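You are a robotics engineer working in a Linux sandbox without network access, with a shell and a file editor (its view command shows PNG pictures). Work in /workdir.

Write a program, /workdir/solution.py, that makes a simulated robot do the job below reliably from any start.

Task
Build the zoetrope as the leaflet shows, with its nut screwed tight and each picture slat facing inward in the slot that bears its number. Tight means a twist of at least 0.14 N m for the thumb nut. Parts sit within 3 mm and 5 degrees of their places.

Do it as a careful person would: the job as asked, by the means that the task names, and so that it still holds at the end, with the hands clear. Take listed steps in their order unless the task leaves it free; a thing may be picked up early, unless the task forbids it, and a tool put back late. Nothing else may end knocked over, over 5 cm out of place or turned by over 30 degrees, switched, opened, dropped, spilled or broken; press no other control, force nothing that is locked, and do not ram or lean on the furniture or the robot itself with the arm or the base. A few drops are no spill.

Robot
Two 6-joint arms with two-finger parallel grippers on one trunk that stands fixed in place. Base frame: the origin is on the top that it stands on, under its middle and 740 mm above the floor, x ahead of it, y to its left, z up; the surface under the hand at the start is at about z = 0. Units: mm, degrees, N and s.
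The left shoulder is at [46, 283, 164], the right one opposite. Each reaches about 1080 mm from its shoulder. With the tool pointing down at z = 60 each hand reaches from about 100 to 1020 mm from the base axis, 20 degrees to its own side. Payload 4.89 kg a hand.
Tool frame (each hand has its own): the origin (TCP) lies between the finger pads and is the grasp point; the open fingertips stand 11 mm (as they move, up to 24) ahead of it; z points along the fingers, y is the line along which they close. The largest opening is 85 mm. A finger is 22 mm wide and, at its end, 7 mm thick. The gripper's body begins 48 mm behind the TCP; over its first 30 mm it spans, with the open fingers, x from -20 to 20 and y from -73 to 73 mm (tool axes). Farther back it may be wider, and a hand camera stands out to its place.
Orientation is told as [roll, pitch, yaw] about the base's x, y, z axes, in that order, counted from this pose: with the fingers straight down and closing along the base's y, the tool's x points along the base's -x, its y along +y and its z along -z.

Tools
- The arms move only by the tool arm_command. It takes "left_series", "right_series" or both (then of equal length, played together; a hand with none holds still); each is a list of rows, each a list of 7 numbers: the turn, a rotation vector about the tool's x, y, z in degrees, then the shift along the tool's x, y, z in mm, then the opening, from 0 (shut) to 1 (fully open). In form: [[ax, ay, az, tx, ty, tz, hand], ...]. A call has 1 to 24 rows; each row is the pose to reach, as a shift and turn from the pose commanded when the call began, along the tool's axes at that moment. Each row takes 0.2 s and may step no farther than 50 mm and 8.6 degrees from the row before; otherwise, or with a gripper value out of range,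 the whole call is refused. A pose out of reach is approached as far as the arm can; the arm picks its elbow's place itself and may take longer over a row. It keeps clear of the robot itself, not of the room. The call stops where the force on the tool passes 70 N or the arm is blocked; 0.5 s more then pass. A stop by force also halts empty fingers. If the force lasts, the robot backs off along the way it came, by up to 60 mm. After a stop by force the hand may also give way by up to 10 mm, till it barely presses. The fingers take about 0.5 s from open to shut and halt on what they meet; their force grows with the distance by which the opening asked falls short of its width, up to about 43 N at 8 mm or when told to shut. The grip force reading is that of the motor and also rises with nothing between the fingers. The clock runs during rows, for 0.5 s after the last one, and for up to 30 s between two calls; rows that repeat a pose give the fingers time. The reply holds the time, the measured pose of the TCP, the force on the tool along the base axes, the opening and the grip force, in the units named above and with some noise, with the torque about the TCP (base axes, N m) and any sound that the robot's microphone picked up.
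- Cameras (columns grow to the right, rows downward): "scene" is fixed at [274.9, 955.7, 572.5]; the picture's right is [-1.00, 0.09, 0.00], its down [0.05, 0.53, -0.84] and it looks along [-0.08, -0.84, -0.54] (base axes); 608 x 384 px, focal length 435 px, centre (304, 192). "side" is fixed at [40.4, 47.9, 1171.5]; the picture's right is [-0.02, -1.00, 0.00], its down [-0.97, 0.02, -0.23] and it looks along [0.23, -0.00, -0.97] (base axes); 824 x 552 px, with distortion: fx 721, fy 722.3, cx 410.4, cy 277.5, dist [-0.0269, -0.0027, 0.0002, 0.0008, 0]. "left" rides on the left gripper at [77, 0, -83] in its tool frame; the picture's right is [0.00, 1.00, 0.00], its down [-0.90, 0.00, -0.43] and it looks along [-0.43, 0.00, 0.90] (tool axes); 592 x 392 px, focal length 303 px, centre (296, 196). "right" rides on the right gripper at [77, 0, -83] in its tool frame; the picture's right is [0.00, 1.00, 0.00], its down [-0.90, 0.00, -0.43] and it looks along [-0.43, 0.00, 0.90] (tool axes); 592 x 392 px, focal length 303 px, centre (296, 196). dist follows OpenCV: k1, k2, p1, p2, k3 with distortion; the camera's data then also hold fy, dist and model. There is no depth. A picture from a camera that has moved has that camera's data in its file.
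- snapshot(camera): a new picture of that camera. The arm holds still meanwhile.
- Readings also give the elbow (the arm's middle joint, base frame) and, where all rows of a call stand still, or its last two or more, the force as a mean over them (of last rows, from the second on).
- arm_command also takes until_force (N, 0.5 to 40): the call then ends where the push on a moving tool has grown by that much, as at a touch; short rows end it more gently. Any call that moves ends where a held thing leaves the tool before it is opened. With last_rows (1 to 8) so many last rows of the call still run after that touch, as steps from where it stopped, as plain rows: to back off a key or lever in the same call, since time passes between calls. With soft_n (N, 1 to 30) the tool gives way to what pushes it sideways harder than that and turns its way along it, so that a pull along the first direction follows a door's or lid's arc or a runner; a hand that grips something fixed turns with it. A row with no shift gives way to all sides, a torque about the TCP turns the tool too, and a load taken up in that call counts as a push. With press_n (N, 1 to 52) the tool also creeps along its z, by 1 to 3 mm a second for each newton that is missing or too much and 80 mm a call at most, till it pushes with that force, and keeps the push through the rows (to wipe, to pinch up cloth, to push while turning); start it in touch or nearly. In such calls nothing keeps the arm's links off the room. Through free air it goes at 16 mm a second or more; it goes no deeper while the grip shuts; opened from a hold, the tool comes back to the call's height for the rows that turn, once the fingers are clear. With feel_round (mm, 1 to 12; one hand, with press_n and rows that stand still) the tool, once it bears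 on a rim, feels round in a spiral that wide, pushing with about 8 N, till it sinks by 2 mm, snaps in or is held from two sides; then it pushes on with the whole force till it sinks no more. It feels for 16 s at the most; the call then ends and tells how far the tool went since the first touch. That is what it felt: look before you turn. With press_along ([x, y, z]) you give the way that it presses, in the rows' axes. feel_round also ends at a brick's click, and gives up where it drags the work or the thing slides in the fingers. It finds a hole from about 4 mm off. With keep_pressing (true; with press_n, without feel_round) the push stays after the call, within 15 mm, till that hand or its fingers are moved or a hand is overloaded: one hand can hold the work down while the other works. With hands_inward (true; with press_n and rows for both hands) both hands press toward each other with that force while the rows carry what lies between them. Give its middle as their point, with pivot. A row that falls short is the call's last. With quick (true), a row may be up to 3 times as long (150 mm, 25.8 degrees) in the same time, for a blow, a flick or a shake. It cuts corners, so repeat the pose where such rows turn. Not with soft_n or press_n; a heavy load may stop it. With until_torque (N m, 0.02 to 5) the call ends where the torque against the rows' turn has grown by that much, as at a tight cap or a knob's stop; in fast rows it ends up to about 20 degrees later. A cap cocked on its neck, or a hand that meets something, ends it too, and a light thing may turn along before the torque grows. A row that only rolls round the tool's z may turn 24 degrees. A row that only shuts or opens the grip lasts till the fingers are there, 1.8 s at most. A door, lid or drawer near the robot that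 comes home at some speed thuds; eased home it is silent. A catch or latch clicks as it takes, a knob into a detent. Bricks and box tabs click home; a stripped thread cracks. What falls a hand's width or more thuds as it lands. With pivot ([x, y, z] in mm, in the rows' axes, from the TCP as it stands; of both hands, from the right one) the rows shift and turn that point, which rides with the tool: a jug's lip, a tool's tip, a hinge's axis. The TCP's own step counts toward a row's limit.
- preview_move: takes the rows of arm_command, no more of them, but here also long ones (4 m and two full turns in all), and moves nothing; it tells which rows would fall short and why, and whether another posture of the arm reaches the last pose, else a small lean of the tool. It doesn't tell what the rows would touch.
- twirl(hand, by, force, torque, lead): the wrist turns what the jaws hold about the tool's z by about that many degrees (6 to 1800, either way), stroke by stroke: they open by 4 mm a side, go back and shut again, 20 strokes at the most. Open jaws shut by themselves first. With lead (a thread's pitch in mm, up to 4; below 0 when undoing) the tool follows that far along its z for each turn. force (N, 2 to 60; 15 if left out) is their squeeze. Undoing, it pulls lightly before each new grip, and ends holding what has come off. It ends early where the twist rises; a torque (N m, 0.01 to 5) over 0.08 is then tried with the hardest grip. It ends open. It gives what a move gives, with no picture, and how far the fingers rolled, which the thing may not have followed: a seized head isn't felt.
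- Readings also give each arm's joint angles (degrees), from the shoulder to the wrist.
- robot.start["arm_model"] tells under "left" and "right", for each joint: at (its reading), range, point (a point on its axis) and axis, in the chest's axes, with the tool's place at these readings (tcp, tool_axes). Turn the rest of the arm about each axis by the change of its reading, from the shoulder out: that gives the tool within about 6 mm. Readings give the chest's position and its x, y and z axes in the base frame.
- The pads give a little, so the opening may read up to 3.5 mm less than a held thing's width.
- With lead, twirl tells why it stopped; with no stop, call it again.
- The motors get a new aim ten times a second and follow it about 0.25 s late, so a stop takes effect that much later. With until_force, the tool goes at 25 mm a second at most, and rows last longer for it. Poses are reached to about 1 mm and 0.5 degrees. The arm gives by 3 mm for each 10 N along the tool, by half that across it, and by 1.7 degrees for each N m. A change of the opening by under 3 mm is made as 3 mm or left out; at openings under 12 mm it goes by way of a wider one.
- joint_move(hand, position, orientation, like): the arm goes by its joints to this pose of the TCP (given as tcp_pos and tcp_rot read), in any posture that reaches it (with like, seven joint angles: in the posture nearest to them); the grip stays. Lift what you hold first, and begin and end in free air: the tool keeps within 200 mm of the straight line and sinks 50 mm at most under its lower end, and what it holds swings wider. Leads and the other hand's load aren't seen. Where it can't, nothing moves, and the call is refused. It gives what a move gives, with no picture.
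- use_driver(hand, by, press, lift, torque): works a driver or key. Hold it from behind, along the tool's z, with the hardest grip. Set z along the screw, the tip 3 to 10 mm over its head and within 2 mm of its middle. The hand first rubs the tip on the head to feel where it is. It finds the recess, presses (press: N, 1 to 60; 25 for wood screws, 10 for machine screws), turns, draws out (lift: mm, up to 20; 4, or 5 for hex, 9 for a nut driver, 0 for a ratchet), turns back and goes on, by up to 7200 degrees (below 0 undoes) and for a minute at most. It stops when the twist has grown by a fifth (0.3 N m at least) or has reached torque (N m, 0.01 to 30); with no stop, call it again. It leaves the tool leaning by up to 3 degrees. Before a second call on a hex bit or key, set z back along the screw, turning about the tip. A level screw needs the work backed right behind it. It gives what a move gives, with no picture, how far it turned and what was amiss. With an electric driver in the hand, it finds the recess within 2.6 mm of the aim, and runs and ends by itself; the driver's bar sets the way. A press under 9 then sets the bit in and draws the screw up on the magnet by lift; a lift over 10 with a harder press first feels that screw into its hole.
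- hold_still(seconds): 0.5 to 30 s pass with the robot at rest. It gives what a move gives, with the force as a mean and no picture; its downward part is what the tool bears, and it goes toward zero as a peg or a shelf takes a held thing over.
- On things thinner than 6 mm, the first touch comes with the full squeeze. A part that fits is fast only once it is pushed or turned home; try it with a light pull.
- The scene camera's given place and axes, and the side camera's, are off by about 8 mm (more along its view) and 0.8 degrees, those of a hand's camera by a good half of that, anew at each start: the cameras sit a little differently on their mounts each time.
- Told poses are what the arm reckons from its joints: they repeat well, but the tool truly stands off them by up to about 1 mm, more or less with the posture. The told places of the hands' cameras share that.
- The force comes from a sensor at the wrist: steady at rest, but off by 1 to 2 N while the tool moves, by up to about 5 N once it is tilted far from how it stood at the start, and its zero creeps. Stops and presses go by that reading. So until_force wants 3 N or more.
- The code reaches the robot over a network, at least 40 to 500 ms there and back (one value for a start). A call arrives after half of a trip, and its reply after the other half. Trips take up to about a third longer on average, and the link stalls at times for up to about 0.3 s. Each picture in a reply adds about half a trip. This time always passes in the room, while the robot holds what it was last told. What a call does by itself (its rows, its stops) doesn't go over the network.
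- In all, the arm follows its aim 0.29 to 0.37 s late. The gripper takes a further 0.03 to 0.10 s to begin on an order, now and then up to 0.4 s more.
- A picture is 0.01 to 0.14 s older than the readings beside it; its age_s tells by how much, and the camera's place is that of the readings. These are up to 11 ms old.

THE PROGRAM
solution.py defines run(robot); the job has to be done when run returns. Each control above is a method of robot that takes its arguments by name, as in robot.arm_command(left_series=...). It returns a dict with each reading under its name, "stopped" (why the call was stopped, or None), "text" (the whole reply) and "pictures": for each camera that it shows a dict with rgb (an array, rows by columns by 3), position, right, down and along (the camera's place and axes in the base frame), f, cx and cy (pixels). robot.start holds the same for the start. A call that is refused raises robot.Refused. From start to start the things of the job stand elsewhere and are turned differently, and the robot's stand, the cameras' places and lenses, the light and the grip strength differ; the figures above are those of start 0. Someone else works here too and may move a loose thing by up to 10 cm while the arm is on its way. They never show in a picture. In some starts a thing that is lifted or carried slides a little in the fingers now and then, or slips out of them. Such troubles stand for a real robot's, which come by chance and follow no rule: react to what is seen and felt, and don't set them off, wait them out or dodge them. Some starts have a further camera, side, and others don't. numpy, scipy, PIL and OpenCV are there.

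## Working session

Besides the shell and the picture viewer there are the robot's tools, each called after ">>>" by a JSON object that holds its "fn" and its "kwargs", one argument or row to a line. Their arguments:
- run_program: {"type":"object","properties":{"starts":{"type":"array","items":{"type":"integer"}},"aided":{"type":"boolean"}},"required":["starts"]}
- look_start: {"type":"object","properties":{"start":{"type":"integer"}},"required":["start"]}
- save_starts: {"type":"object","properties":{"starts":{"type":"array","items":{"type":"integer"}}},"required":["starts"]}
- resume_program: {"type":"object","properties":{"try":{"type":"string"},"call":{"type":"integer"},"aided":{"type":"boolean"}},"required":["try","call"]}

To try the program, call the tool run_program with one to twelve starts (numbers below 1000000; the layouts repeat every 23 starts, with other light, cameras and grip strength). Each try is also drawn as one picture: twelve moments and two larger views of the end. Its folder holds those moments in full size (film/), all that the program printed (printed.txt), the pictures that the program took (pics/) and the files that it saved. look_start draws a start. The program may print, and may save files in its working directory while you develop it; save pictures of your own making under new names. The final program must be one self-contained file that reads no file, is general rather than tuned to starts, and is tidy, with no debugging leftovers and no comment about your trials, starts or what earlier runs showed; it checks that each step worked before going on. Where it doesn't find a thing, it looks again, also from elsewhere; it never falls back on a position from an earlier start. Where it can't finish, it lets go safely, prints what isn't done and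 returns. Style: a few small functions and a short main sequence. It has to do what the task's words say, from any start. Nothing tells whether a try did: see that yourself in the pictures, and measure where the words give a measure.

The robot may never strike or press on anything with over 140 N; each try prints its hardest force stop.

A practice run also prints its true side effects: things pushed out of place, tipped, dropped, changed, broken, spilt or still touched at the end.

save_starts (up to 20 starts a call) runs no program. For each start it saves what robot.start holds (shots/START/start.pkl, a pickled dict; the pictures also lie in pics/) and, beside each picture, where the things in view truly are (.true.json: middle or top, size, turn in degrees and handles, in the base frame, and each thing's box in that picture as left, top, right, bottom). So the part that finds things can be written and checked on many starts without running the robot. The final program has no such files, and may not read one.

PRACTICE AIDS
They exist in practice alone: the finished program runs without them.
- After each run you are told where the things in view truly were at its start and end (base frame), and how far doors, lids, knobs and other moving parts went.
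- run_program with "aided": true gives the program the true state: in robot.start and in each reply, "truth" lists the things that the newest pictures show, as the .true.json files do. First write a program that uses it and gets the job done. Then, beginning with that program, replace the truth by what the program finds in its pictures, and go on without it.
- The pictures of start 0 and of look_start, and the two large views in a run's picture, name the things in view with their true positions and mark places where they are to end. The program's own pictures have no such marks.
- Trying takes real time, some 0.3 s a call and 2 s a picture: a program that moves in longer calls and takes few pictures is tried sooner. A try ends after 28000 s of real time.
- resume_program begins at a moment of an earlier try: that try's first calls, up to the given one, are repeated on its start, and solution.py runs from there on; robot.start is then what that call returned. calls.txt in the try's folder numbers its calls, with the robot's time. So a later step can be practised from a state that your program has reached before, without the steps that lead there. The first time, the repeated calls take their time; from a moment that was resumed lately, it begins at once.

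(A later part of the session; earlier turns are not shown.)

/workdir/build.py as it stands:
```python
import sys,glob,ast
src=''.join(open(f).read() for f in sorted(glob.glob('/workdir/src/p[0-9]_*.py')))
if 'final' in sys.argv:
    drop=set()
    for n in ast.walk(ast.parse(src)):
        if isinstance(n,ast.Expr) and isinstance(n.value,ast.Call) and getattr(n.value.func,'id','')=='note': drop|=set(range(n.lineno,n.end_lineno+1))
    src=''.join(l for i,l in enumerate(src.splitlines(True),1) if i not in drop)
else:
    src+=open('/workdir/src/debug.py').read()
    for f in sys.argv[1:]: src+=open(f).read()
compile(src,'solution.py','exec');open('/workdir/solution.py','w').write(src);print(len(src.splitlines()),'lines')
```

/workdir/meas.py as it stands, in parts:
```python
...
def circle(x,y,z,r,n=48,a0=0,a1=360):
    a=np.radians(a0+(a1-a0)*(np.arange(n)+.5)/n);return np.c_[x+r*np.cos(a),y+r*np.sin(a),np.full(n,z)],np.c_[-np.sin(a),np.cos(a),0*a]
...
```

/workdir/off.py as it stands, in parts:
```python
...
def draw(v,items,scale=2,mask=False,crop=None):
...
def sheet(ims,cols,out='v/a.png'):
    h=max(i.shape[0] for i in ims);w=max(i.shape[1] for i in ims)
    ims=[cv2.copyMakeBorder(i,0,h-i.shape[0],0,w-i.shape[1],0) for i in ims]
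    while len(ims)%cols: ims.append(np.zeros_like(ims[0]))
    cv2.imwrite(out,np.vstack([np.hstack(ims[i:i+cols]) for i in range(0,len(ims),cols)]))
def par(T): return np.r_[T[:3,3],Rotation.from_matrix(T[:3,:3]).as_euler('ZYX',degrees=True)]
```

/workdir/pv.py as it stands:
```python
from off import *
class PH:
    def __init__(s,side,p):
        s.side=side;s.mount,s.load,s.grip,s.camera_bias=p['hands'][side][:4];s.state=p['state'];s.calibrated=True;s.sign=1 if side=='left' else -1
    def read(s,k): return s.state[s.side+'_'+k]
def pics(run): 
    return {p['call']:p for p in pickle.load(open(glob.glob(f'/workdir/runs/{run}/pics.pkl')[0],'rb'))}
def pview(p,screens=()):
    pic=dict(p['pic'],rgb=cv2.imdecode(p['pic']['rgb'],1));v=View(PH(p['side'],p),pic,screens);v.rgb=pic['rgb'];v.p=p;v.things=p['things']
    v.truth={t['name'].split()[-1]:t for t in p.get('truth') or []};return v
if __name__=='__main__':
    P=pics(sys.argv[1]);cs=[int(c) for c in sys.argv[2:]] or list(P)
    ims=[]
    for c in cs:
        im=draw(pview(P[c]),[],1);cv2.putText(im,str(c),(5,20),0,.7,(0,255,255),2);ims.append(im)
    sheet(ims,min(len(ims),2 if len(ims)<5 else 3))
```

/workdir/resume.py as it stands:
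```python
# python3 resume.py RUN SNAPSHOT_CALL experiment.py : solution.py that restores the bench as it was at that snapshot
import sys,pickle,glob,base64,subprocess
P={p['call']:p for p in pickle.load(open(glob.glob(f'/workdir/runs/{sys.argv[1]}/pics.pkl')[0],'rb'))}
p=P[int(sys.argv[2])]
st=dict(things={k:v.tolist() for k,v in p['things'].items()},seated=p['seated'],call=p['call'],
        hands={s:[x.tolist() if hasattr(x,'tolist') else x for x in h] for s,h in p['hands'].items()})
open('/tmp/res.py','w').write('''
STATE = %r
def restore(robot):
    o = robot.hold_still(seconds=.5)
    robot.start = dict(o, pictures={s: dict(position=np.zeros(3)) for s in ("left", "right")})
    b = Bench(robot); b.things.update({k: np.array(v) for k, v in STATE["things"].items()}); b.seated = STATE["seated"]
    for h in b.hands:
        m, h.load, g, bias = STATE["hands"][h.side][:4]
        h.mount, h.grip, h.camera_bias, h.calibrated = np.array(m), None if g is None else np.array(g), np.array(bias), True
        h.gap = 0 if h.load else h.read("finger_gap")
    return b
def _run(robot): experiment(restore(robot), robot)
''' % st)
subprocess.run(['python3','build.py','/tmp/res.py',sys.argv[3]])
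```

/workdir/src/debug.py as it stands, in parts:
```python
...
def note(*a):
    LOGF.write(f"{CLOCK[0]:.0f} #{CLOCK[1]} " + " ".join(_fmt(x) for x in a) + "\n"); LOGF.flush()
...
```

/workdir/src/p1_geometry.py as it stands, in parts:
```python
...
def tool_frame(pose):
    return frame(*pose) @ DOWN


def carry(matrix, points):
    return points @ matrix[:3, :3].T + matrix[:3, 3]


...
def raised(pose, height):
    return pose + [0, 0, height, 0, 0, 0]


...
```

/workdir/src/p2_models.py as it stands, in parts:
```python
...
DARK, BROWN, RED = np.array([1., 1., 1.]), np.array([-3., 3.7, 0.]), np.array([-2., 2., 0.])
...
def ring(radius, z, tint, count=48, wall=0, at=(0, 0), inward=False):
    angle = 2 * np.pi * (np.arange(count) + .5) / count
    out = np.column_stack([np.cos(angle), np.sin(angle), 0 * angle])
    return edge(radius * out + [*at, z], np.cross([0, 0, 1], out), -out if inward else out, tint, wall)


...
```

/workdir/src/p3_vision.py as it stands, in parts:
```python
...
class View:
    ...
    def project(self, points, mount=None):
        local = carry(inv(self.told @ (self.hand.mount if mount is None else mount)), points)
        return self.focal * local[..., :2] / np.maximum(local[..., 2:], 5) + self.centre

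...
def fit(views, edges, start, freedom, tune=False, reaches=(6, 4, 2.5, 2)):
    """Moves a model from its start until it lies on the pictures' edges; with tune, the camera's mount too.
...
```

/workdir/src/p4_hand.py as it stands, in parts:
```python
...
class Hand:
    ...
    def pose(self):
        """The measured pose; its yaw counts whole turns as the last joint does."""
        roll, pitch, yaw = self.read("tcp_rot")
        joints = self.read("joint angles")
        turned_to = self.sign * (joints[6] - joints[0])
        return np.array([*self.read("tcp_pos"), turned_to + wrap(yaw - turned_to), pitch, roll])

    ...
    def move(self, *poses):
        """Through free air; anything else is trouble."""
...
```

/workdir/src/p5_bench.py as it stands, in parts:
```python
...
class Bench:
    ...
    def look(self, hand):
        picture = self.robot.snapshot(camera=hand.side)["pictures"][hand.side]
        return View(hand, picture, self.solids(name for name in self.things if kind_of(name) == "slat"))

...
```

```bash
cd /workdir; for d in runs/017*; do echo "== $d"; grep -E "TROUBLE|!!|hoop seen|hoop <|nut felt|END" $d/log.txt | cut -c1-170 | head -24; done
```

```text
== runs/017_start0
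101 #67 truth-in-hand!! collar [-1.17 -0.45 2.33] tilt 0 0.10 at [295.2 29.0 134.8] gap 36.0
104 #68 truth-in-hand!! collar [-0.99 0.04 2.53] tilt 0 0.00 at [295.0 29.5 111.0] gap 36.0
106 #69 truth-in-hand!! collar [-0.89 0.11 2.63] tilt 0 0.10 at [295.0 29.4 74.1] gap 36.0
131 #90 truth-in-hand!! drum [-0.37 -0.28 2.04] tilt 0 0.26 at [298.1 26.6 145.6] gap 27.9
134 #91 truth-in-hand!! drum [-0.37 -0.37 1.98] tilt 1 0.40 at [298.1 25.9 105.6] gap 27.9
212 #139 nut felt [-0.90 -1.55 3.09 0.20 0.30 -0.20]
778 #360 truth-in-hand!! hoop [0.79 0.11 -2.70] tilt 2 0.22 at [270.4 114.5 217.2] gap 16.4
778 #361 truth-in-hand!! hoop [1.05 -0.86 -2.70] tilt 2 0.22 at [270.4 114.5 217.2] gap 16.4
778 #361 grip hoop <[-0.83 -88.5 26.2 -165.0 0.00 180.0]> seen <[0.73 -89.1 25.1 -165.0 -0.32 178.7]> 0.52 free <[0.78 -89.1 24.7 -165.0 -0.29 178.5]>
782 #363 truth-in-hand!! hoop [-0.08 0.16 -3.29] tilt 1 0.18 at [273.0 114.4 188.7] gap 16.4
782 #363 hoop <[296.0 28.9 161.7 0.31 -0.14 0.11]>
787 #368 hoop seen <[297.1 28.1 160.5 0.30 -4.24 -5.06]> 0.76 <[294.9 29.0 64.0 -16.1 0.00 0.00]>
790 #369 END cpu 11.9
== runs/017_start1
69 #54 TROUBLE the slats in the right rack can't be read
157 #122 truth-in-hand!! collar [-0.34 0.17 3.05] tilt 0 0.22 at [293.2 62.4 134.7] gap 34.7
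159 #123 truth-in-hand!! collar [-0.51 0.02 3.25] tilt 1 0.22 at [293.3 62.6 112.9] gap 34.7
260 #211 nut felt [2.50 0.18 2.63 -0.30 0.50 0.20]
768 #429 truth-in-hand!! hoop [0.41 -0.35 -1.96] tilt 1 0.22 at [291.5 149.8 217.4] gap 16.4
768 #430 grip hoop <[0.11 -88.5 25.0 180.0 0.00 180.0]> seen <[0.78 -89.3 24.0 180.0 -0.11 178.7]> 0.55 free <[0.79 -89.3 24.0 -180.0 -0.15 178.7]>
771 #432 truth-in-hand!! hoop [0.38 0.45 -3.85] tilt 2 0.30 at [294.1 149.4 187.7] gap 16.4
771 #432 hoop <[293.4 60.6 162.1 0.00 -0.09 -0.29]>
776 #437 hoop seen <[293.3 58.4 164.3 -0.00 0.63 0.81]> 0.70 <[293.0 61.0 64.0 -30.3 0.00 0.00]>
779 #438 END cpu 16.9
== runs/017_start10
104 #105 truth-in-hand!! drum [-0.01 0.34 2.38] tilt 0 0.25 at [343.0 116.4 148.1] gap 27.9
108 #106 truth-in-hand!! drum [-0.49 0.24 2.17] tilt 0 0.31 at [343.7 116.9 97.2] gap 27.9
161 #151 TROUBLE the fingers missed the nut
174 #163 TROUBLE there is no way to take the nut
177 #165 TROUBLE there is no way to take the nut
183 #168 END cpu 9.02
== runs/017_start11
179 #139 nut felt [0.89 -1.38 2.50 0.00 -0.30 0.20]
681 #359 grip hoop <[-0.30 -88.5 25.6 -165.0 0.00 180.0]> seen <[0.09 -88.7 25.5 -165.0 0.21 179.6]> 0.57 free <[0.17 -88.7 25.2 -165.0 0.26 179.3]>
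684 #361 truth-in-hand!! hoop [-0.17 0.08 -2.87] tilt 1 0.13 at [340.1 212.4 189.3] gap 15.2
684 #361 hoop <[362.8 126.9 163.1 -0.00 0.08 -0.10]>
688 #366 hoop seen <[362.7 124.8 160.3 -0.00 -0.14 6.07]> 0.79 <[361.7 126.8 64.0 13.1 0.00 0.00]>
692 #367 END cpu 11.7
== runs/017_start25
86 #63 TROUBLE the fingers missed the collar
115 #87 truth-in-hand!! collar [-0.65 0.21 2.22] tilt 0 0.10 at [358.2 109.4 134.6] gap 35.5
119 #88 truth-in-hand!! collar [-1.32 -0.24 1.92] tilt 0 0.10 at [359.1 108.6 74.3] gap 35.5
146 #111 truth-in-hand!! drum [-0.21 0.37 2.24] tilt 0 0.21 at [365.2 106.7 97.4] gap 28.1
218 #158 nut felt [-0.41 -1.89 3.04 0.00 -0.20 -0.20]
735 #373 truth-in-hand!! hoop [-0.22 -1.02 -2.25] tilt 1 0.00 at [313.5 186.1 216.5] gap 16.3
735 #374 truth-in-hand!! hoop [-0.22 -1.02 -2.25] tilt 1 0.00 at [313.5 186.1 216.5] gap 16.3
735 #374 grip hoop <[-0.48 -88.5 25.7 -150.0 0.00 180.0]> seen <[-0.13 -89.0 25.4 -150.0 0.01 179.2]> 0.57 free <[-0.39 -88.9 26.3 -150.0 -0.01 179.8]>
736 #375 truth-in-hand!! hoop [0.01 -0.56 -2.18] tilt 1 0.11 at [314.0 185.1 203.2] gap 16.3
738 #376 truth-in-hand!! hoop [-0.21 0.03 -3.87] tilt 2 0.11 at [314.1 185.5 188.5] gap 16.3
738 #376 hoop <[358.8 108.9 162.1 0.10 0.03 -0.10]>
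743 #381 hoop seen <[359.4 106.7 164.0 0.10 0.69 0.72]> 0.68 <[358.8 108.7 64.0 -14.6 0.00 0.00]>
746 #382 END cpu 12.3
== runs/017_start3
110 #67 truth-in-hand!! collar [-0.62 -0.15 2.57] tilt 0 0.22 at [322.2 111.8 133.9] gap 35.2
114 #68 truth-in-hand!! collar [-1.04 -0.72 2.87] tilt 0 0.28 at [322.5 112.6 74.2] gap 35.2
140 #85 truth-in-hand!! drum [-0.06 -0.05 2.76] tilt 0 0.26 at [329.0 112.9 146.7] gap 28.1
216 #128 TROUBLE the fingers missed the nut
257 #154 nut felt [0.85 -0.08 0.32 0.10 -0.50 -0.20]
448 #171 truth-in-hand!! 10 [0.14 -0.25 2.30] tilt 0 0.20 at [323.6 198.9 194.2] gap 4.00
448 #172 truth-in-hand!! 10 [0.14 -0.25 2.30] tilt 0 0.20 at [323.6 198.9 194.2] gap 4.00
450 #173 truth-in-hand!! 10 [0.34 -0.04 2.20] tilt 0 0.20 at [322.4 198.1 189.1] gap 4.00
547 #220 truth-in-hand!! 1 [11.5 -0.04 32.1] tilt 19 0.10 at [315.0 -46.5 126.6] gap 4.00
550 #221 truth-in-hand!! 1 [11.6 1.06 32.2] tilt 19 0.10 at [408.1 111.6 193.7] gap 4.00
550 #222 truth-in-hand!! 1 [11.6 1.06 31.2] tilt 19 0.10 at [408.1 111.6 193.7] gap 4.00
552 #223 truth-in-hand!! 1 [10.5 0.20 31.5] tilt 21 0.14 at [408.2 109.5 192.0] gap 4.00
554 #224 truth-in-hand!! 1 [9.12 0.11 31.0] tilt 22 0.22 at [408.1 109.2 191.5] gap 4.00
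555 #225 truth-in-hand!! 1 [9.05 0.07 31.9] tilt 22 0.14 at [407.3 110.0 195.4] gap 4.00
557 #226 truth-in-hand!! 1 [9.37 0.27 31.0] tilt 22 0.41 at [409.5 109.7 191.6] gap 4.00
558 #227 truth-in-hand!! 1 [7.54 0.41 31.5] tilt 24 0.30 at [409.5 109.0 191.0] gap 4.00
559 #228 truth-in-hand!! 1 [8.27 0.83 31.5] tilt 24 0.41 at [408.8 109.6 195.1] gap 4.00
561 #229 truth-in-hand!! 1 [7.92 -0.92 31.3] tilt 24 0.22 at [406.0 109.9 190.8] gap 4.00
562 #230 truth-in-hand!! 1 [7.11 -0.62 30.9] tilt 24 0.22 at [406.4 110.2 190.4] gap 4.00
564 #231 truth-in-hand!! 1 [7.23 -0.75 31.0] tilt 24 0.10 at [406.4 110.2 194.5] gap 4.00
565 #232 truth-in-hand!! 1 [7.52 -0.45 31.4] tilt 24 0.20 at [407.6 112.6 190.9] gap 4.00
566 #233 truth-in-hand!! 1 [6.02 0.19 30.9] tilt 25 0.22 at [408.1 112.1 190.4] gap 4.00
568 #234 truth-in-hand!! 1 [6.44 -0.14 30.7] tilt 26 0.10 at [406.9 112.4 194.2] gap 4.00
569 #235 truth-in-hand!! 1 [6.17 0.18 30.9] tilt 26 0.10 at [408.4 108.0 189.4] gap 4.00
== runs/017_start4
194 #150 nut felt [0.02 -0.53 2.29 0.70 -0.30 0.10]
716 #365 truth-in-hand!! hoop [-1.05 -0.75 -2.57] tilt 1 0.32 at [319.0 215.9 217.9] gap 16.4
716 #366 truth-in-hand!! hoop [-1.05 -0.76 -1.57] tilt 1 0.32 at [319.0 215.9 217.9] gap 16.4
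716 #366 grip hoop <[0.08 -88.5 25.0 -165.0 0.00 180.0]> seen <[-0.09 -88.8 25.8 -165.0 -0.23 179.3]> 0.55 free <[-0.13 -88.8 26.0 -165.0 -0.25 179.4]>
717 #367 truth-in-hand!! hoop [-0.36 -0.17 -2.83] tilt 1 0.22 at [318.4 215.6 203.6] gap 16.4
720 #368 truth-in-hand!! hoop [0.46 0.28 -15.2] tilt 9 0.50 at [318.4 216.5 173.8] gap 16.4
720 #368 hoop <[341.7 130.8 147.8 0.00 -0.23 -0.44]>
724 #373 hoop seen <[342.7 129.7 157.6 0.03 -4.08 -2.87]> 0.80 <[341.5 130.8 64.0 -16.1 0.00 0.00]>
728 #374 END cpu 11.7
== runs/017_start5
94 #67 truth-in-hand!! collar [-0.67 1.08 2.79] tilt 0 0.28 at [331.5 76.4 133.8] gap 35.4
97 #68 truth-in-hand!! collar [-1.02 1.41 2.39] tilt 0 0.22 at [332.0 76.4 73.4] gap 35.4
120 #86 truth-in-hand!! drum [-0.65 0.22 1.89] tilt 1 0.32 at [337.4 78.0 121.1] gap 27.9
197 #135 nut felt [-1.49 -0.04 3.22 0.10 -0.20 -0.40]
744 #358 truth-in-hand!! hoop [-1.21 -0.70 -1.94] tilt 1 0.14 at [287.4 153.7 215.6] gap 16.3
744 #359 truth-in-hand!! hoop [-1.21 -0.70 -1.94] tilt 1 0.14 at [287.4 153.7 215.6] gap 16.3
744 #359 grip hoop <[0.05 -88.5 25.7 -150.0 0.00 180.0]> seen <[0.04 -89.1 24.5 -150.0 0.12 178.2]> 0.65 free <[0.07 -89.0 23.9 -150.0 0.02 177.6]>
747 #361 truth-in-hand!! hoop [-0.59 -0.73 -3.63] tilt 1 0.24 at [287.6 152.8 189.2] gap 16.3
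747 #361 hoop <[332.2 76.4 162.4 0.01 -0.23 -0.05]>
752 #366 hoop seen <[333.1 75.9 160.5 0.01 -1.84 6.44]> 0.84 <[331.8 76.4 64.0 1.69 0.00 0.00]>
756 #367 END cpu 11.7
== runs/017_start6
90 #67 truth-in-hand!! collar [-1.12 -0.21 3.89] tilt 0 0.22 at [296.7 63.7 134.3] gap 35.9
92 #68 truth-in-hand!! collar [-1.34 -0.39 2.79] tilt 7 0.30 at [296.7 63.9 112.2] gap 35.9
94 #69 truth-in-hand!! collar [-0.86 -0.36 3.00] tilt 0 0.32 at [296.8 63.4 73.4] gap 35.5
114 #90 truth-in-hand!! drum [0.50 0.18 2.43] tilt 0 0.21 at [301.7 62.9 147.6] gap 28.1
116 #91 truth-in-hand!! drum [0.30 0.02 2.16] tilt 1 0.21 at [301.5 62.2 121.5] gap 28.1
166 #125 TROUBLE there is no way to take the nut
166 #125 TROUBLE there is no way to take the nut
166 #125 TROUBLE there is no way to take the nut
171 #126 END cpu 8.87
== runs/017_start7
111 #67 truth-in-hand!! collar [-0.85 -0.14 2.46] tilt 0 0.32 at [336.9 129.8 134.1] gap 35.3
232 #136 nut felt [-1.60 -2.61 -0.13 -0.30 0.30 0.40]
462 #170 truth-in-hand!! 11 [0.11 0.27 2.50] tilt 0 0.14 at [378.7 205.4 193.3] gap 3.80
462 #171 truth-in-hand!! 11 [0.11 0.27 3.50] tilt 0 0.14 at [378.7 205.4 193.3] gap 3.80
464 #172 truth-in-hand!! 11 [0.32 0.77 2.80] tilt 0 0.10 at [377.8 206.0 187.6] gap 3.80
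467 #173 truth-in-hand!! 11 [0.88 0.27 2.50] tilt 0 0.14 at [377.1 205.9 158.3] gap 3.80
528 #203 truth-in-hand!! 1 [0.14 -0.30 4.80] tilt 0 0.20 at [422.7 130.0 192.2] gap 3.80
528 #204 truth-in-hand!! 1 [0.14 -0.30 3.80] tilt 0 0.20 at [422.7 130.0 192.2] gap 3.80
530 #205 truth-in-hand!! 1 [0.46 -0.40 4.50] tilt 0 0.30 at [420.6 130.4 186.9] gap 3.80
532 #206 truth-in-hand!! 1 [1.32 0.18 4.20] tilt 0 0.32 at [421.1 130.8 159.6] gap 3.80
621 #250 truth-in-hand!! 4 [1.49 0.17 34.1] tilt 0 0.22 at [220.3 -44.9 127.4] gap 4.90
622 #251 truth-in-hand!! 4 [1.37 -0.18 61.8] tilt 0 0.32 at [220.0 -45.3 155.1] gap 0.00
622 #251 TROUBLE the slat slipped out of the fingers
622 #253 END cpu 9.81
== runs/017_start8
86 #68 truth-in-hand!! collar [-0.32 -0.29 2.54] tilt 0 0.14 at [354.4 139.9 135.2] gap 34.8
89 #69 truth-in-hand!! collar [0.17 -0.22 2.24] tilt 0 0.14 at [354.7 139.5 74.9] gap 34.8
110 #96 truth-in-hand!! drum [0.51 -0.33 2.03] tilt 0 0.10 at [359.5 136.6 146.6] gap 26.8
112 #97 truth-in-hand!! drum [0.68 -0.21 2.20] tilt 1 0.36 at [359.5 137.4 120.7] gap 26.8
184 #149 nut felt [-3.29 -2.75 1.99 -0.20 1.00 0.40]
497 #245 truth-in-hand!! 3 [-0.51 -0.29 3.40] tilt 0 0.20 at [375.5 58.0 193.7] gap 4.00
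497 #246 truth-in-hand!! 3 [-0.51 -0.29 3.40] tilt 0 0.20 at [375.5 58.0 193.7] gap 4.00
498 #247 truth-in-hand!! 3 [-1.25 0.14 3.50] tilt 0 0.20 at [374.1 58.6 188.8] gap 4.00
500 #248 truth-in-hand!! 3 [-0.13 0.08 2.80] tilt 0 0.36 at [373.9 57.9 158.1] gap 4.00
692 #364 truth-in-hand!! hoop [-0.70 -0.25 -0.83] tilt 2 0.36 at [330.3 228.6 214.7] gap 16.0
692 #365 truth-in-hand!! hoop [-0.70 -0.25 -0.83] tilt 2 0.36 at [330.3 228.6 214.7] gap 16.0
692 #365 grip hoop <[0.07 -88.5 25.0 -165.0 0.00 180.0]> seen <[-1.09 -88.7 26.5 -165.0 -0.13 179.5]> 0.60 free <[-1.12 -88.7 26.8 -165.0 -0.19 179.7]>
693 #366 truth-in-hand!! hoop [0.45 -0.16 -3.38] tilt 1 0.21 at [327.2 225.5 203.6] gap 16.0
694 #367 truth-in-hand!! hoop [0.09 -0.06 -3.95] tilt 1 0.36 at [327.6 226.4 188.8] gap 16.0
694 #367 hoop <[351.1 141.2 161.1 -0.40 0.04 0.36]>
699 #372 hoop seen <[350.6 142.0 160.2 -0.43 -4.83 4.57]> 0.76 <[351.7 141.0 64.0 -16.7 0.00 0.00]>
702 #373 END cpu 12.2
== runs/017_start9
111 #73 truth-in-hand!! collar [-0.24 0.16 2.80] tilt 1 0.14 at [374.8 34.0 139.3] gap 34.8
111 #74 truth-in-hand!! collar [-0.24 0.16 2.80] tilt 1 0.14 at [374.8 34.0 139.3] gap 34.8
112 #75 truth-in-hand!! collar [-2.00 -0.00 4.26] tilt 0 0.42 at [371.9 33.1 133.8] gap 34.8
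114 #76 truth-in-hand!! collar [-1.77 -0.22 3.56] tilt 0 0.10 at [373.0 33.0 115.1] gap 34.8
117 #77 truth-in-hand!! collar [-2.41 0.27 3.06] tilt 0 0.00 at [372.4 33.5 76.6] gap 34.8
118 #78 truth-in-hand!! collar [-2.55 0.03 3.56] tilt 0 0.00 at [372.6 33.7 128.1] gap 34.8
120 #79 truth-in-hand!! collar [-1.50 -0.42 2.96] tilt 0 0.00 at [374.3 31.8 126.5] gap 34.8
121 #80 truth-in-hand!! collar [-1.51 0.41 2.76] tilt 0 0.00 at [374.5 32.6 123.3] gap 34.8
122 #81 truth-in-hand!! collar [-2.25 -0.31 3.46] tilt 0 0.00 at [375.0 32.5 128.0] gap 34.8
123 #82 truth-in-hand!! collar [-1.72 0.04 3.66] tilt 0 0.00 at [373.8 33.9 126.2] gap 34.8
125 #83 truth-in-hand!! collar [-1.65 0.16 2.86] tilt 0 0.00 at [373.7 33.8 114.4] gap 34.8
128 #84 truth-in-hand!! collar [-1.47 -0.52 2.66] tilt 0 0.00 at [373.4 33.8 76.2] gap 34.8
132 #92 TROUBLE there is no clear way for the left hand
138 #100 TROUBLE there is no clear way for the left hand
145 #108 TROUBLE there is no clear way for the left hand
153 #111 END cpu 7.36
```

```bash
cd /workdir; export OMP_NUM_THREADS=1; python3 - <<'E'
from pv import *
P=pics('017_start4');P1=pics('017_start1')
ks=sorted(P);k1=sorted(P1)
ims=[draw(pview(P[ks[-2]]),[],1),draw(pview(P[ks[-1]]),[],1),draw(pview(P1[k1[-2]]),[],1),draw(pview(P1[k1[-1]]),[],1)]
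f=cv2.imread('runs/017_start4/film.png');print(f.shape)
l=cv2.imread('v/leaf.png');print(l.shape)
sheet(ims,2)
E
ls runs/017_start4/film; grep -E "twirl|grip nut|measure nut" runs/017_start{3,7,4}/log.txt | cut -c1-220; sed -n '/STEP the drum/,+8p' runs/017_start9/log.txt | cut -c1-200
```

```text
(1000, 1280, 3)
(1188, 1782, 3)
00_0s.png
01_25s.png
02_55s.png
03_81s.png
04_106s.png
05_137s.png
06_161s.png
07_244s.png
08_394s.png
09_487s.png
10_604s.png
11_728s.png
runs/017_start3/log.txt:208 #124 measure nut right <[166.9 67.9 0.00 0.00 0.00 0.00]> support 0.91 moved 3.88
runs/017_start3/log.txt:222 #134 measure nut right <[144.9 33.9 0.00 0.00 0.00 0.00]> support 0.00 moved 40.5
runs/017_start3/log.txt:233 #140 measure nut right <[167.1 0.50 0.00 0.00 0.00 0.00]> support 0.84 moved 1.84
runs/017_start3/log.txt:237 #144 measure nut right <[167.6 0.27 0.00 0.00 0.00 0.00]> support 0.88 moved 0.57
runs/017_start3/log.txt:248 #151 grip nut <[0.40 -0.00 24.7 -75.0 0.00 180.0]> seen <[0.37 -0.23 24.2 -75.0 0.00 180.0]> 0.80 free <[0.46 -0.25 24.1 -75.0 0.28 179.8]>
runs/017_start3/log.txt:300 #155 reply twirl [fingers rolled: 720.0 strokes: 5]
runs/017_start3/log.txt:300 #155 twirl [321.8 112.3 119.8 -74.8 0.00 0.70] None
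runs/017_start3/log.txt:354 #156 reply twirl [fingers rolled: 720.0 strokes: 5]
runs/017_start3/log.txt:354 #156 twirl [321.9 112.2 117.5 -73.5 -0.20 0.80] None
runs/017_start3/log.txt:415 #157 reply twirl [fingers rolled: 663.0 strokes: 6 stopped: the twist at the wrist rose to the torque asked for]
runs/017_start3/log.txt:415 #157 twirl [321.5 112.3 114.7 -10.5 -0.70 -0.20] the twist at the wrist rose to the torque asked for
runs/017_start7/log.txt:210 #126 measure nut right <[180.8 42.6 0.00 0.00 0.00 0.00]> support 0.81 moved 6.63
runs/017_start7/log.txt:220 #133 grip nut <[-0.03 -0.00 24.9 -120.0 0.00 -180.0]> seen <[2.39 0.01 21.0 -120.0 0.00 -180.0]> 0.90 free <[2.58 -0.01 20.8 -120.0 0.23 -179.9]>
runs/017_start7/log.txt:283 #137 reply twirl [fingers rolled: 720.0 strokes: 6]
runs/017_start7/log.txt:283 #137 twirl [335.8 130.5 116.5 59.8 0.70 1.00] None
runs/017_start7/log.txt:335 #138 reply twirl [fingers rolled: 720.0 strokes: 6]
runs/017_start7/log.txt:335 #138 twirl [335.7 130.6 114.6 60.2 0.60 1.00] None
runs/017_start7/log.txt:393 #139 reply twirl [fingers rolled: 700.0 strokes: 7 stopped: the twist at the wrist rose to the torque asked for]
runs/017_start7/log.txt:393 #139 twirl [335.6 130.8 112.3 63.2 1.00 1.00] the twist at the wrist rose to the torque asked for
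runs/017_start4/log.txt:177 #140 measure nut right <[220.7 63.6 0.00 0.00 0.00 0.00]> support 0.84 moved 6.49
runs/017_start4/log.txt:185 #147 grip nut <[0.32 -0.00 24.7 -135.0 0.00 -180.0]> seen <[2.17 -0.07 20.5 -135.0 0.00 -180.0]> 0.85 free <[2.37 -0.05 20.3 -135.0 -0.24 -179.7]>
runs/017_start4/log.txt:244 #151 reply twirl [fingers rolled: 720.0 strokes: 6]
runs/017_start4/log.txt:244 #151 twirl [342.2 131.9 118.9 45.6 -0.90 0.50] None
runs/017_start4/log.txt:295 #152 reply twirl [fingers rolled: 720.0 strokes: 6]
runs/017_start4/log.txt:295 #152 twirl [342.2 131.3 116.3 46.0 -1.30 1.60] None
runs/017_start4/log.txt:354 #153 reply twirl [fingers rolled: 691.0 strokes: 7 stopped: the twist at the wrist rose to the torque asked for]
runs/017_start4/log.txt:354 #153 twirl [341.4 130.6 114.3 57.9 -1.70 1.30] the twist at the wrist rose to the torque asked for
131 #86 STEP the drum
131 #87 chose get a view left [372.9 34.5 150.0 -75.2 0.00 0.00] cost 0 room 36.2
132 #89 measure foot left <[372.9 34.6 0.00 0.00 0.00 0.00]> support 0.84 moved 0.03
132 #90 preview left hand would fall short: row 3, 4 (row 3: the arm would meet the robot's body; short by 20.0 mm and 8.0 degrees; another posture of the arm reaches the last pose)
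132 #90 unreachable left [[283.5 471.2 33.0 105.0 35.0 0.00]]
132 #91 chose take the drum left [283.9 469.6 33.0 105.0 25.0 0.00] cost 4.98 room 14.5
132 #92 chose get a view left [283.9 469.6 123.0 105.0 25.0 -0.00] cost 0 room 14.5
132 #92 TROUBLE there is no clear way for the left hand
137 #95 chose get a view left [372.9 34.6 150.0 -75.2 0.00 0.00] cost 0 room 36.4
```

View /workdir/v/a.png

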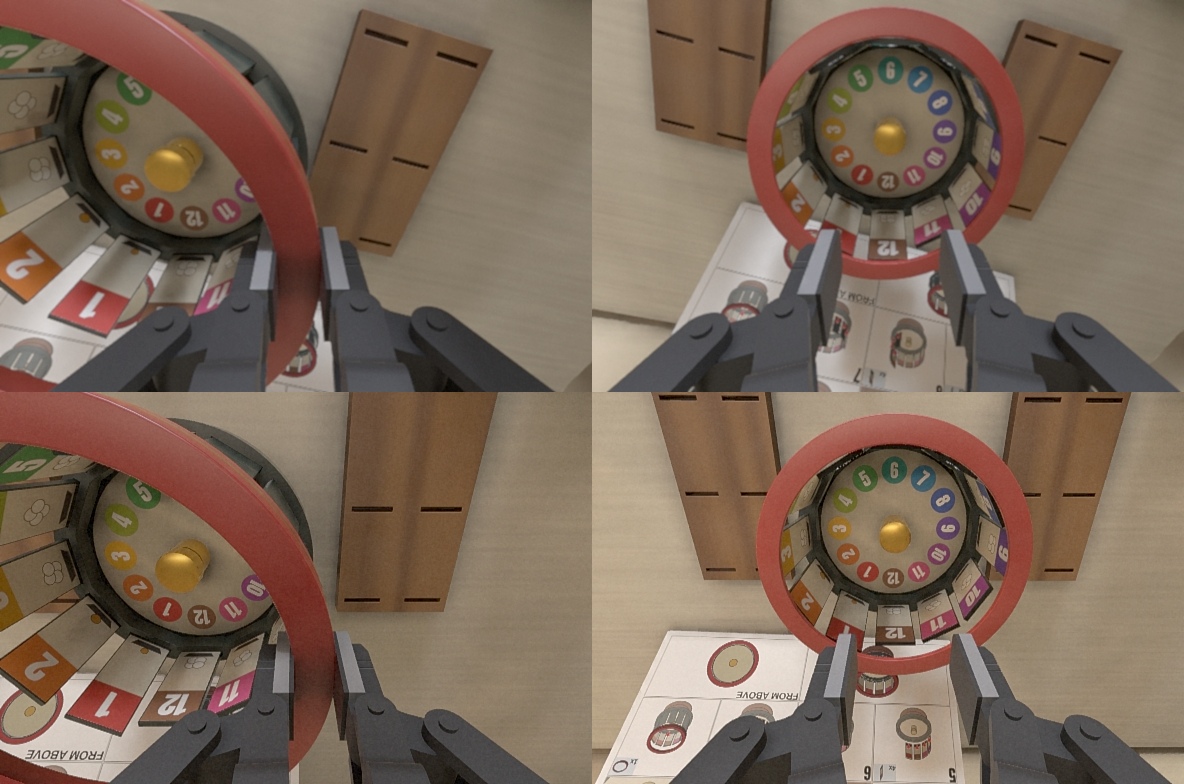

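View /workdir/v/leaf.png

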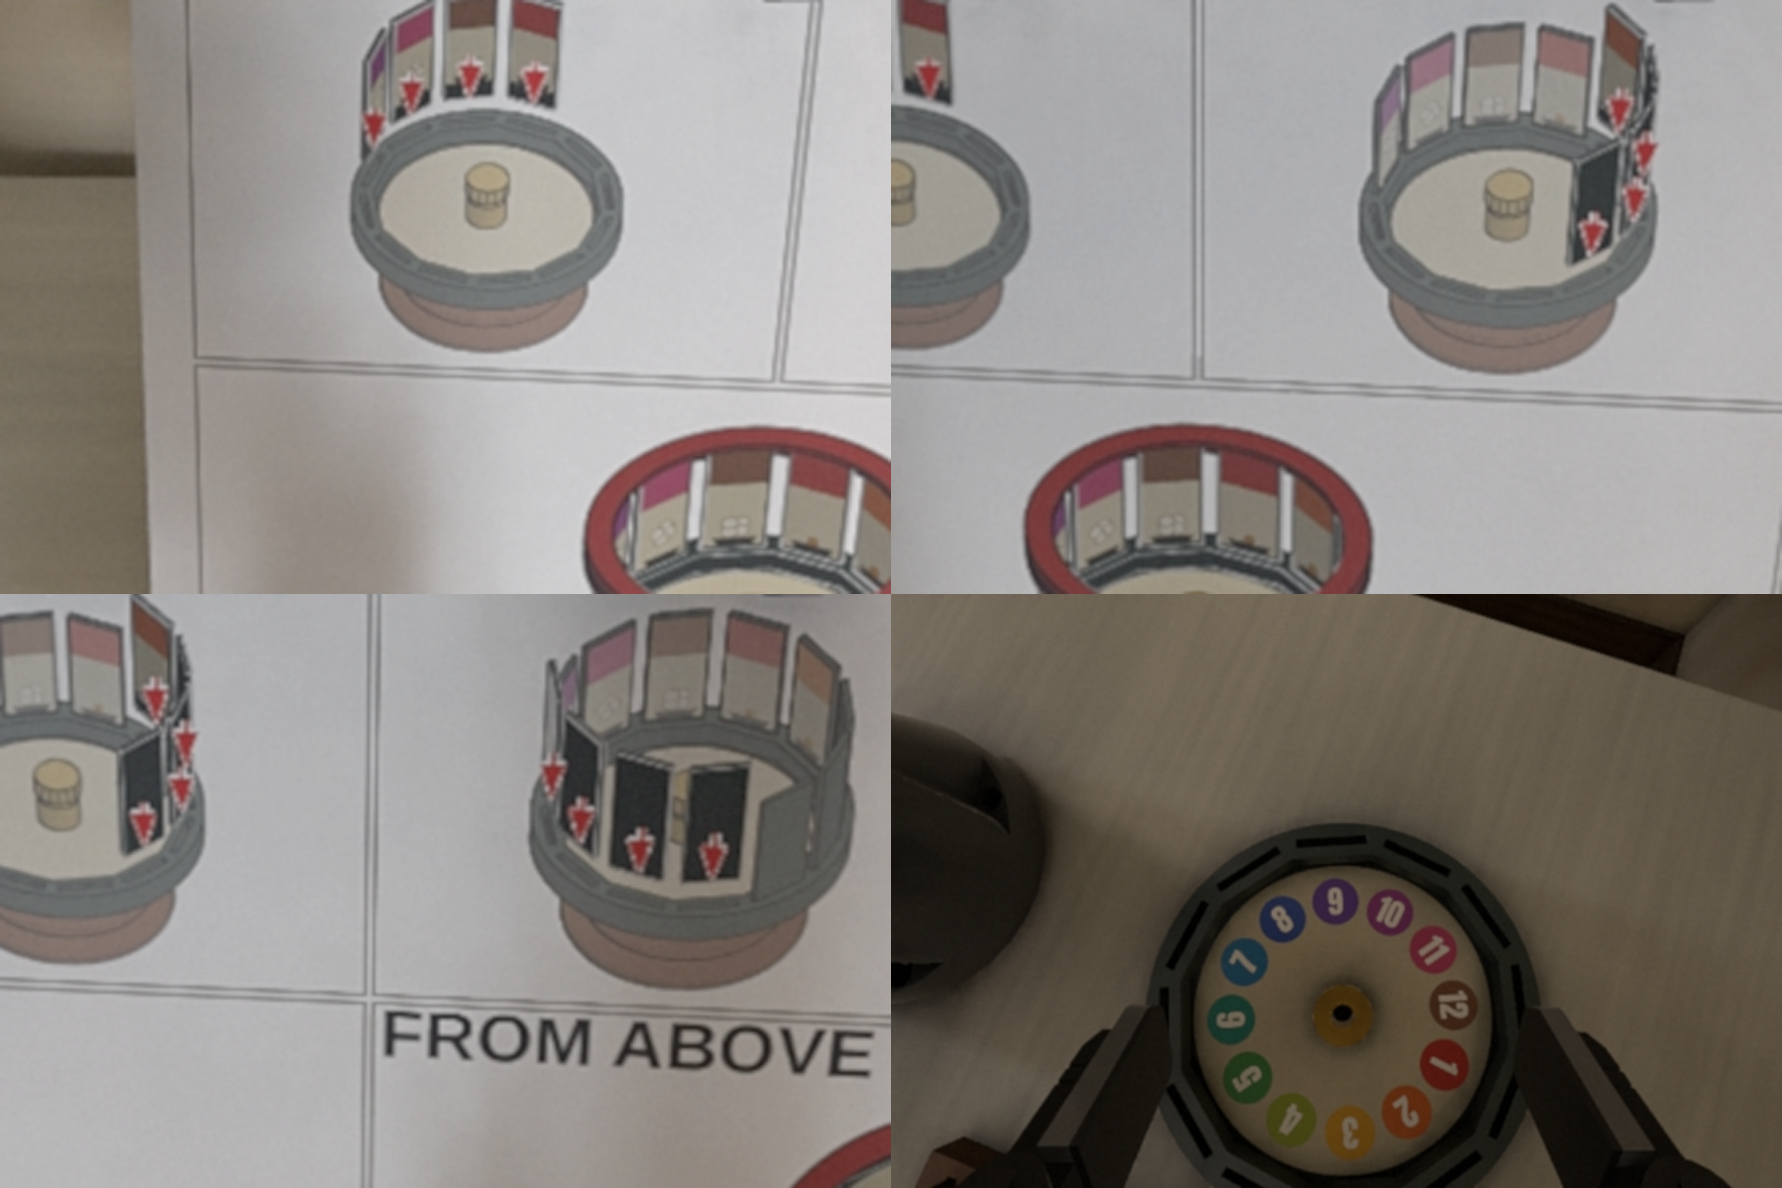

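```bash
cd /workdir; cat > /tmp/e1.py <<'E'
def experiment(bench, robot):
    r, l = bench.right, bench.left
    p = r.pose()
    r.move(raised(p, 110), np.r_[400, -100, 330, p[3], 0, 0], np.r_[400, -100, 330, 0, 0, 0], np.r_[400, -100, 330, 0, 0, 75])
    for q in ((400, 40, 300, -90, -45, 0), (400, -10, 250, -90, -45, 0), (360, -20, 260, -60, -40, 0)):
        try: l.move(np.array(q, float))
        except Trouble as t: note(t)
        bench.look(l)
    bench.look(r)
E
python3 resume.py 017_start4 366 /tmp/e1.py
```

```text
1049 lines
```

>>> {"fn": "resume_program", "kwargs": {
  "try": "017_start4",
  "call": 366,
  "aided": true
}}

```text
start 4: the program ran to its end; ended at 732 s after 10 calls; force stops 0; side effects: zt hoop is still touched; picture: runs/018_start4/film.png
truly, at the start (base frame, mm): zoetrope foot middle [342.0, 132.0, 50.0], turned -81.0 degrees; steel collar middle [164.0, 91.0, 7.0], turned -91.0 degrees; slotted drum middle [258.0, 490.0, 13.0], turned -96.0 degrees; picture slat middle [315.0, -46.0, 53.0], turned -90.0 degrees; picture slat middle [220.0, 266.0, 53.0], turned -90.0 degrees; picture slat middle [410.0, 266.0, 53.0], turned -90.0 degrees; picture slat middle [220.0, -46.0, 53.0], turned -90.0 degrees; picture slat middle [315.0, 266.0, 53.0], turned -90.0 degrees; picture slat middle [410.0, -46.0, 53.0], turned -90.0 degrees; picture slat middle [220.0, 330.0, 53.0], turned -90.0 degrees; picture slat middle [315.0, -110.0, 53.0], turned -90.0 degrees; picture slat middle [410.0, -110.0, 53.0], turned -90.0 degrees; picture slat middle [315.0, 330.0, 53.0], turned -90.0 degrees; picture slat middle [220.0, -110.0, 53.0], turned -90.0 degrees; picture slat middle [410.0, 330.0, 53.0], turned -90.0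 degrees; red hoop middle [353.0, -303.0, 10.0], turned -102.0 degrees
truly, at the end (base frame, mm): zoetrope foot middle [342.0, 131.0, 50.0], turned -81.0 degrees; steel collar middle [342.0, 132.0, 57.0], turned -92.0 degrees; slotted drum middle [342.0, 131.0, 77.0], turned -106.0 degrees; picture slat middle [427.0, 107.0, 117.0], turned -106.0 degrees; picture slat middle [404.0, 67.0, 117.0], turned -136.0 degrees; picture slat middle [363.0, 45.0, 117.0], turned -166.0 degrees; picture slat middle [317.0, 45.0, 117.0], turned 164.0 degrees; picture slat middle [280.0, 71.0, 118.0], turned 134.0 degrees; picture slat middle [261.0, 111.0, 117.0], turned 104.0 degrees; picture slat middle [262.0, 154.0, 117.0], turned 74.0 degrees; picture slat middle [284.0, 191.0, 118.0], turned 44.0 degrees; picture slat middle [321.0, 215.0, 118.0], turned 14.0 degrees; picture slat middle [366.0, 214.0, 118.0], turned -16.0 degrees; picture slat middle [401.0, 189.0, 117.0], turned -46.0 degrees; picture slat middle [428.0, 153.0, 117.0], turned -76.0 degrees; red hoop middle [400.0, -111.0, 242.0], turned -151.0 degrees
```

```bash
cd /workdir; export OMP_NUM_THREADS=1; tail -n 5 runs/018*/log.txt | cut -c1-200; python3 - <<'E'
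from pv import *
P=pics('018_start4');ks=sorted(P)
sheet([draw(pview(P[k]),[],2)[:, 200:1000] for k in ks[:3]],2)
E
```

```text
729 #7 truth-in-hand!! hoop [-0.51 -0.77 -2.50] tilt 73 74.7 at [399.0 -99.5 331.4] gap 16.4
731 #8 truth-in-hand!! hoop [-0.50 -0.80 -2.59] tilt 73 74.7 at [399.0 -99.4 331.4] gap 16.4
731 #9 truth-in-hand!! hoop [-0.50 -0.80 -2.59] tilt 73 74.7 at [399.0 -99.4 331.4] gap 16.4
731 #10 truth-in-hand!! hoop [-0.50 -0.80 -2.59] tilt 73 74.7 at [399.0 -99.4 331.4] gap 16.4
731 #10 END cpu 0.12
```

View /workdir/v/a.png

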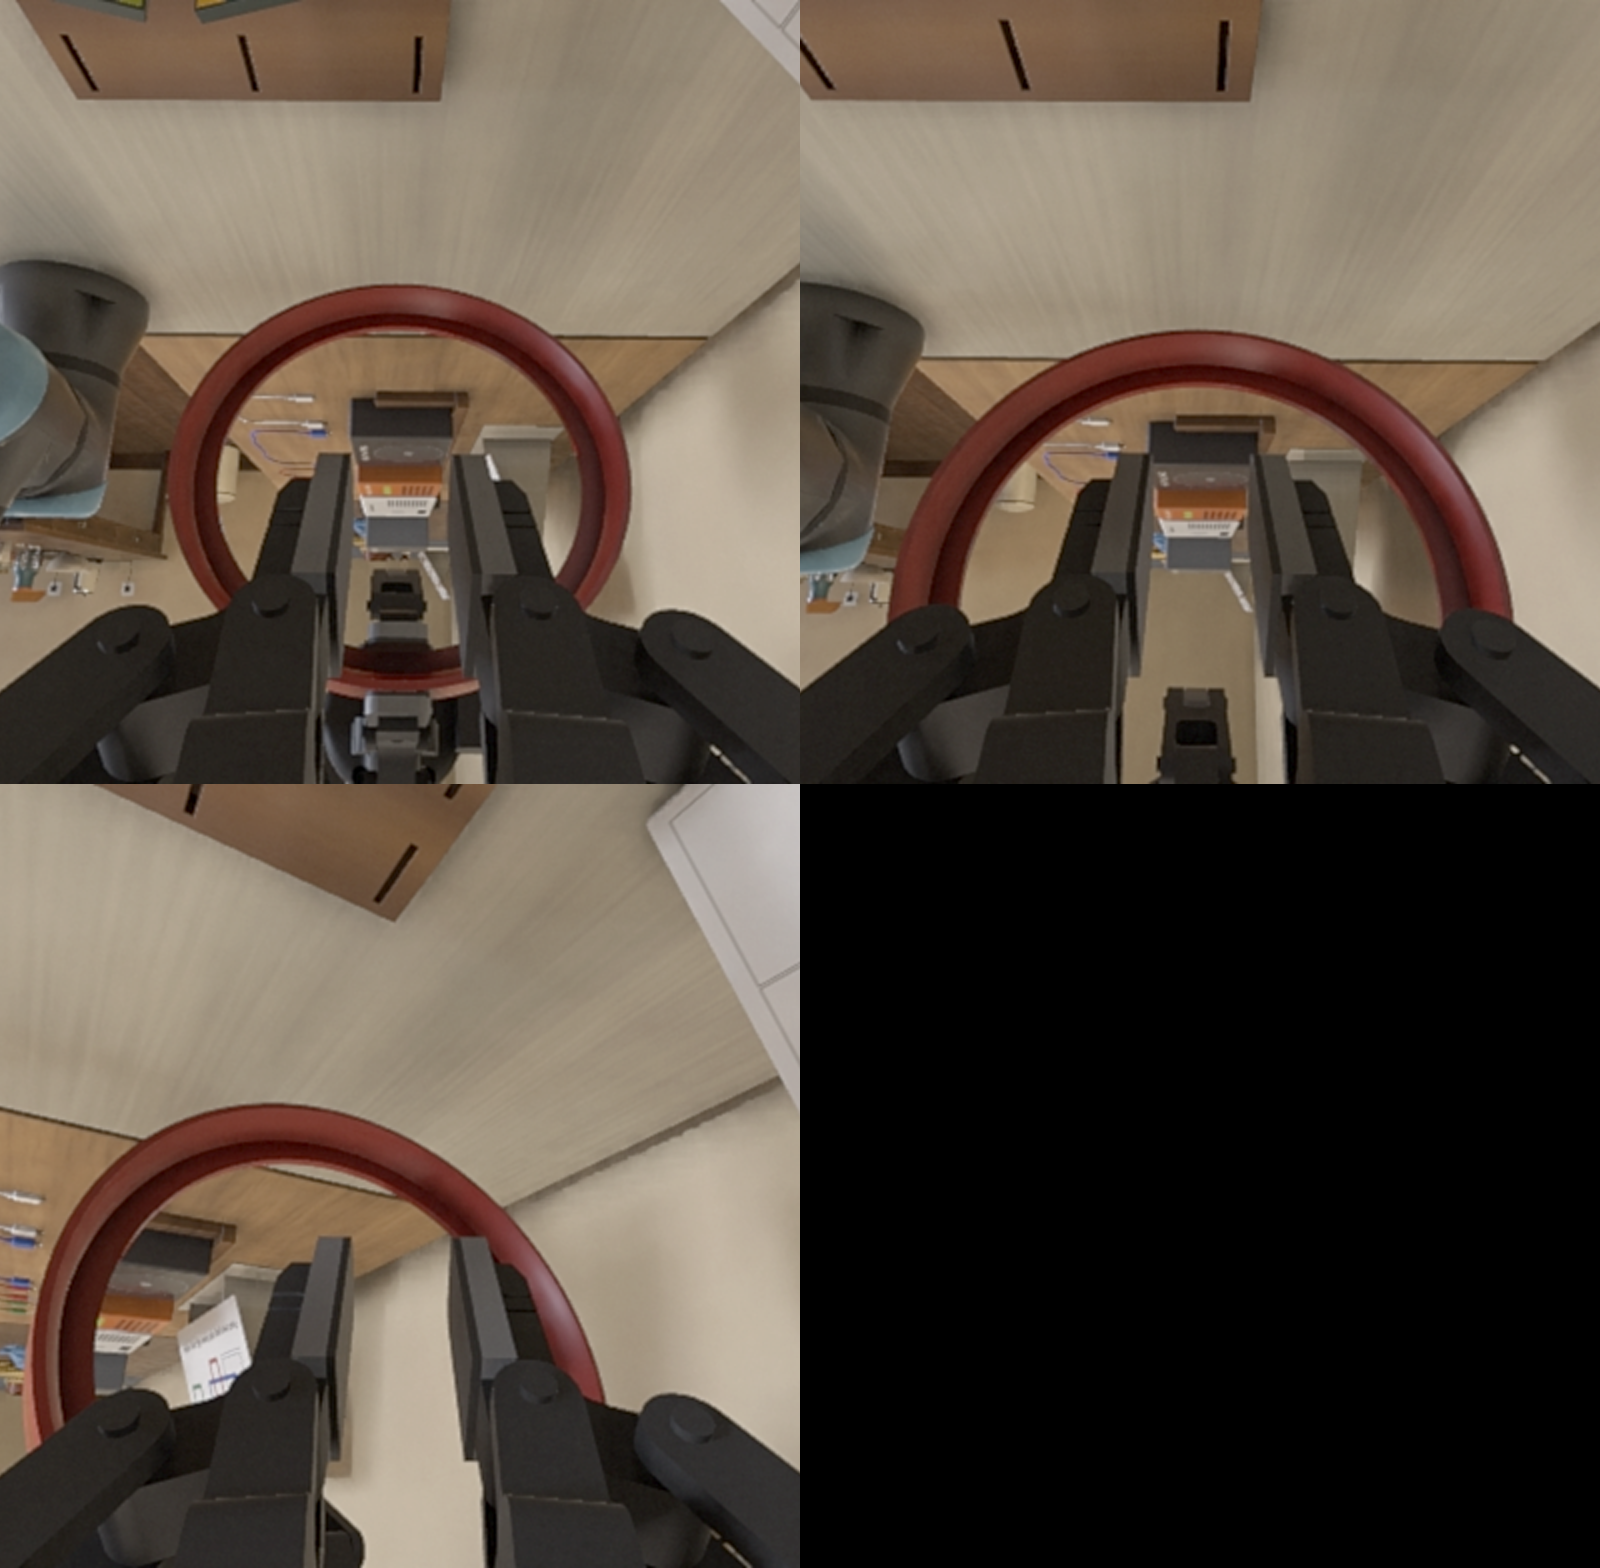

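```bash
cd /workdir; export OMP_NUM_THREADS=1; python3 - <<'E'
from pv import *
P=pics('018_start4');ks=sorted(P)
vs=[pview(P[k]) for k in ks[:3]]
h=PH('right',P[ks[0]]);st=h.state;r,p,y=st['right_tcp_rot'];T=tool_frame([*st['right_tcp_pos'],y,p,r])@h.grip
E=np.vstack([ring(97,0,RED,96),ring(81,20,RED,96,inward=True)])
T=fit([vs[0]],E,T,[5,5,5,0,5,5],reaches=(10,6,4,2.5,2));print(par(T[0]),T[1]);T=T[0]
ims=[]
for v in vs:
    T2,s=fit([v],E,T,[5,5,5,0,5,5]);print(par(T2),s)
    im=cv2.resize((255*np.clip(v.rgb[...,::-1]/160,0,1)**.7).astype(np.uint8),None,fx=8,fy=8,interpolation=cv2.INTER_CUBIC)
    for (r,z),c in (((97,0),(255,255,0)),((94,0),(0,255,0)),((90.5,16),(0,255,255)),((81,16),(255,0,255)),((81,20),(255,255,255))):
        for a in v.project(carry(T2,ring(r,z,RED,150)[:,:3])):
            if abs(a).max()<2000: cv2.circle(im,tuple(int(x) for x in np.round((a+.5)*8)),2,c,-1)
    ims.append(im)
sheet([ims[1][1250:1750,2000:2800],ims[1][1900:2400,1100:1900],ims[2][1700:2200,900:1700],ims[2][1200:1700,1500:2300]],2)
E
```

```text
[ 400.42 -101.72  239.44   -4.97   13.88   75.64] 0.44525547445255476
[398.36 -99.27 239.24  -3.24  14.31  74.45] 0.5474452554744526
[ 403.02 -101.95  238.37   -8.18   13.06   73.88] 0.49019607843137253
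[ 400.39 -105.59  237.98   -3.68   14.2    72.89] 0.6170212765957447
```

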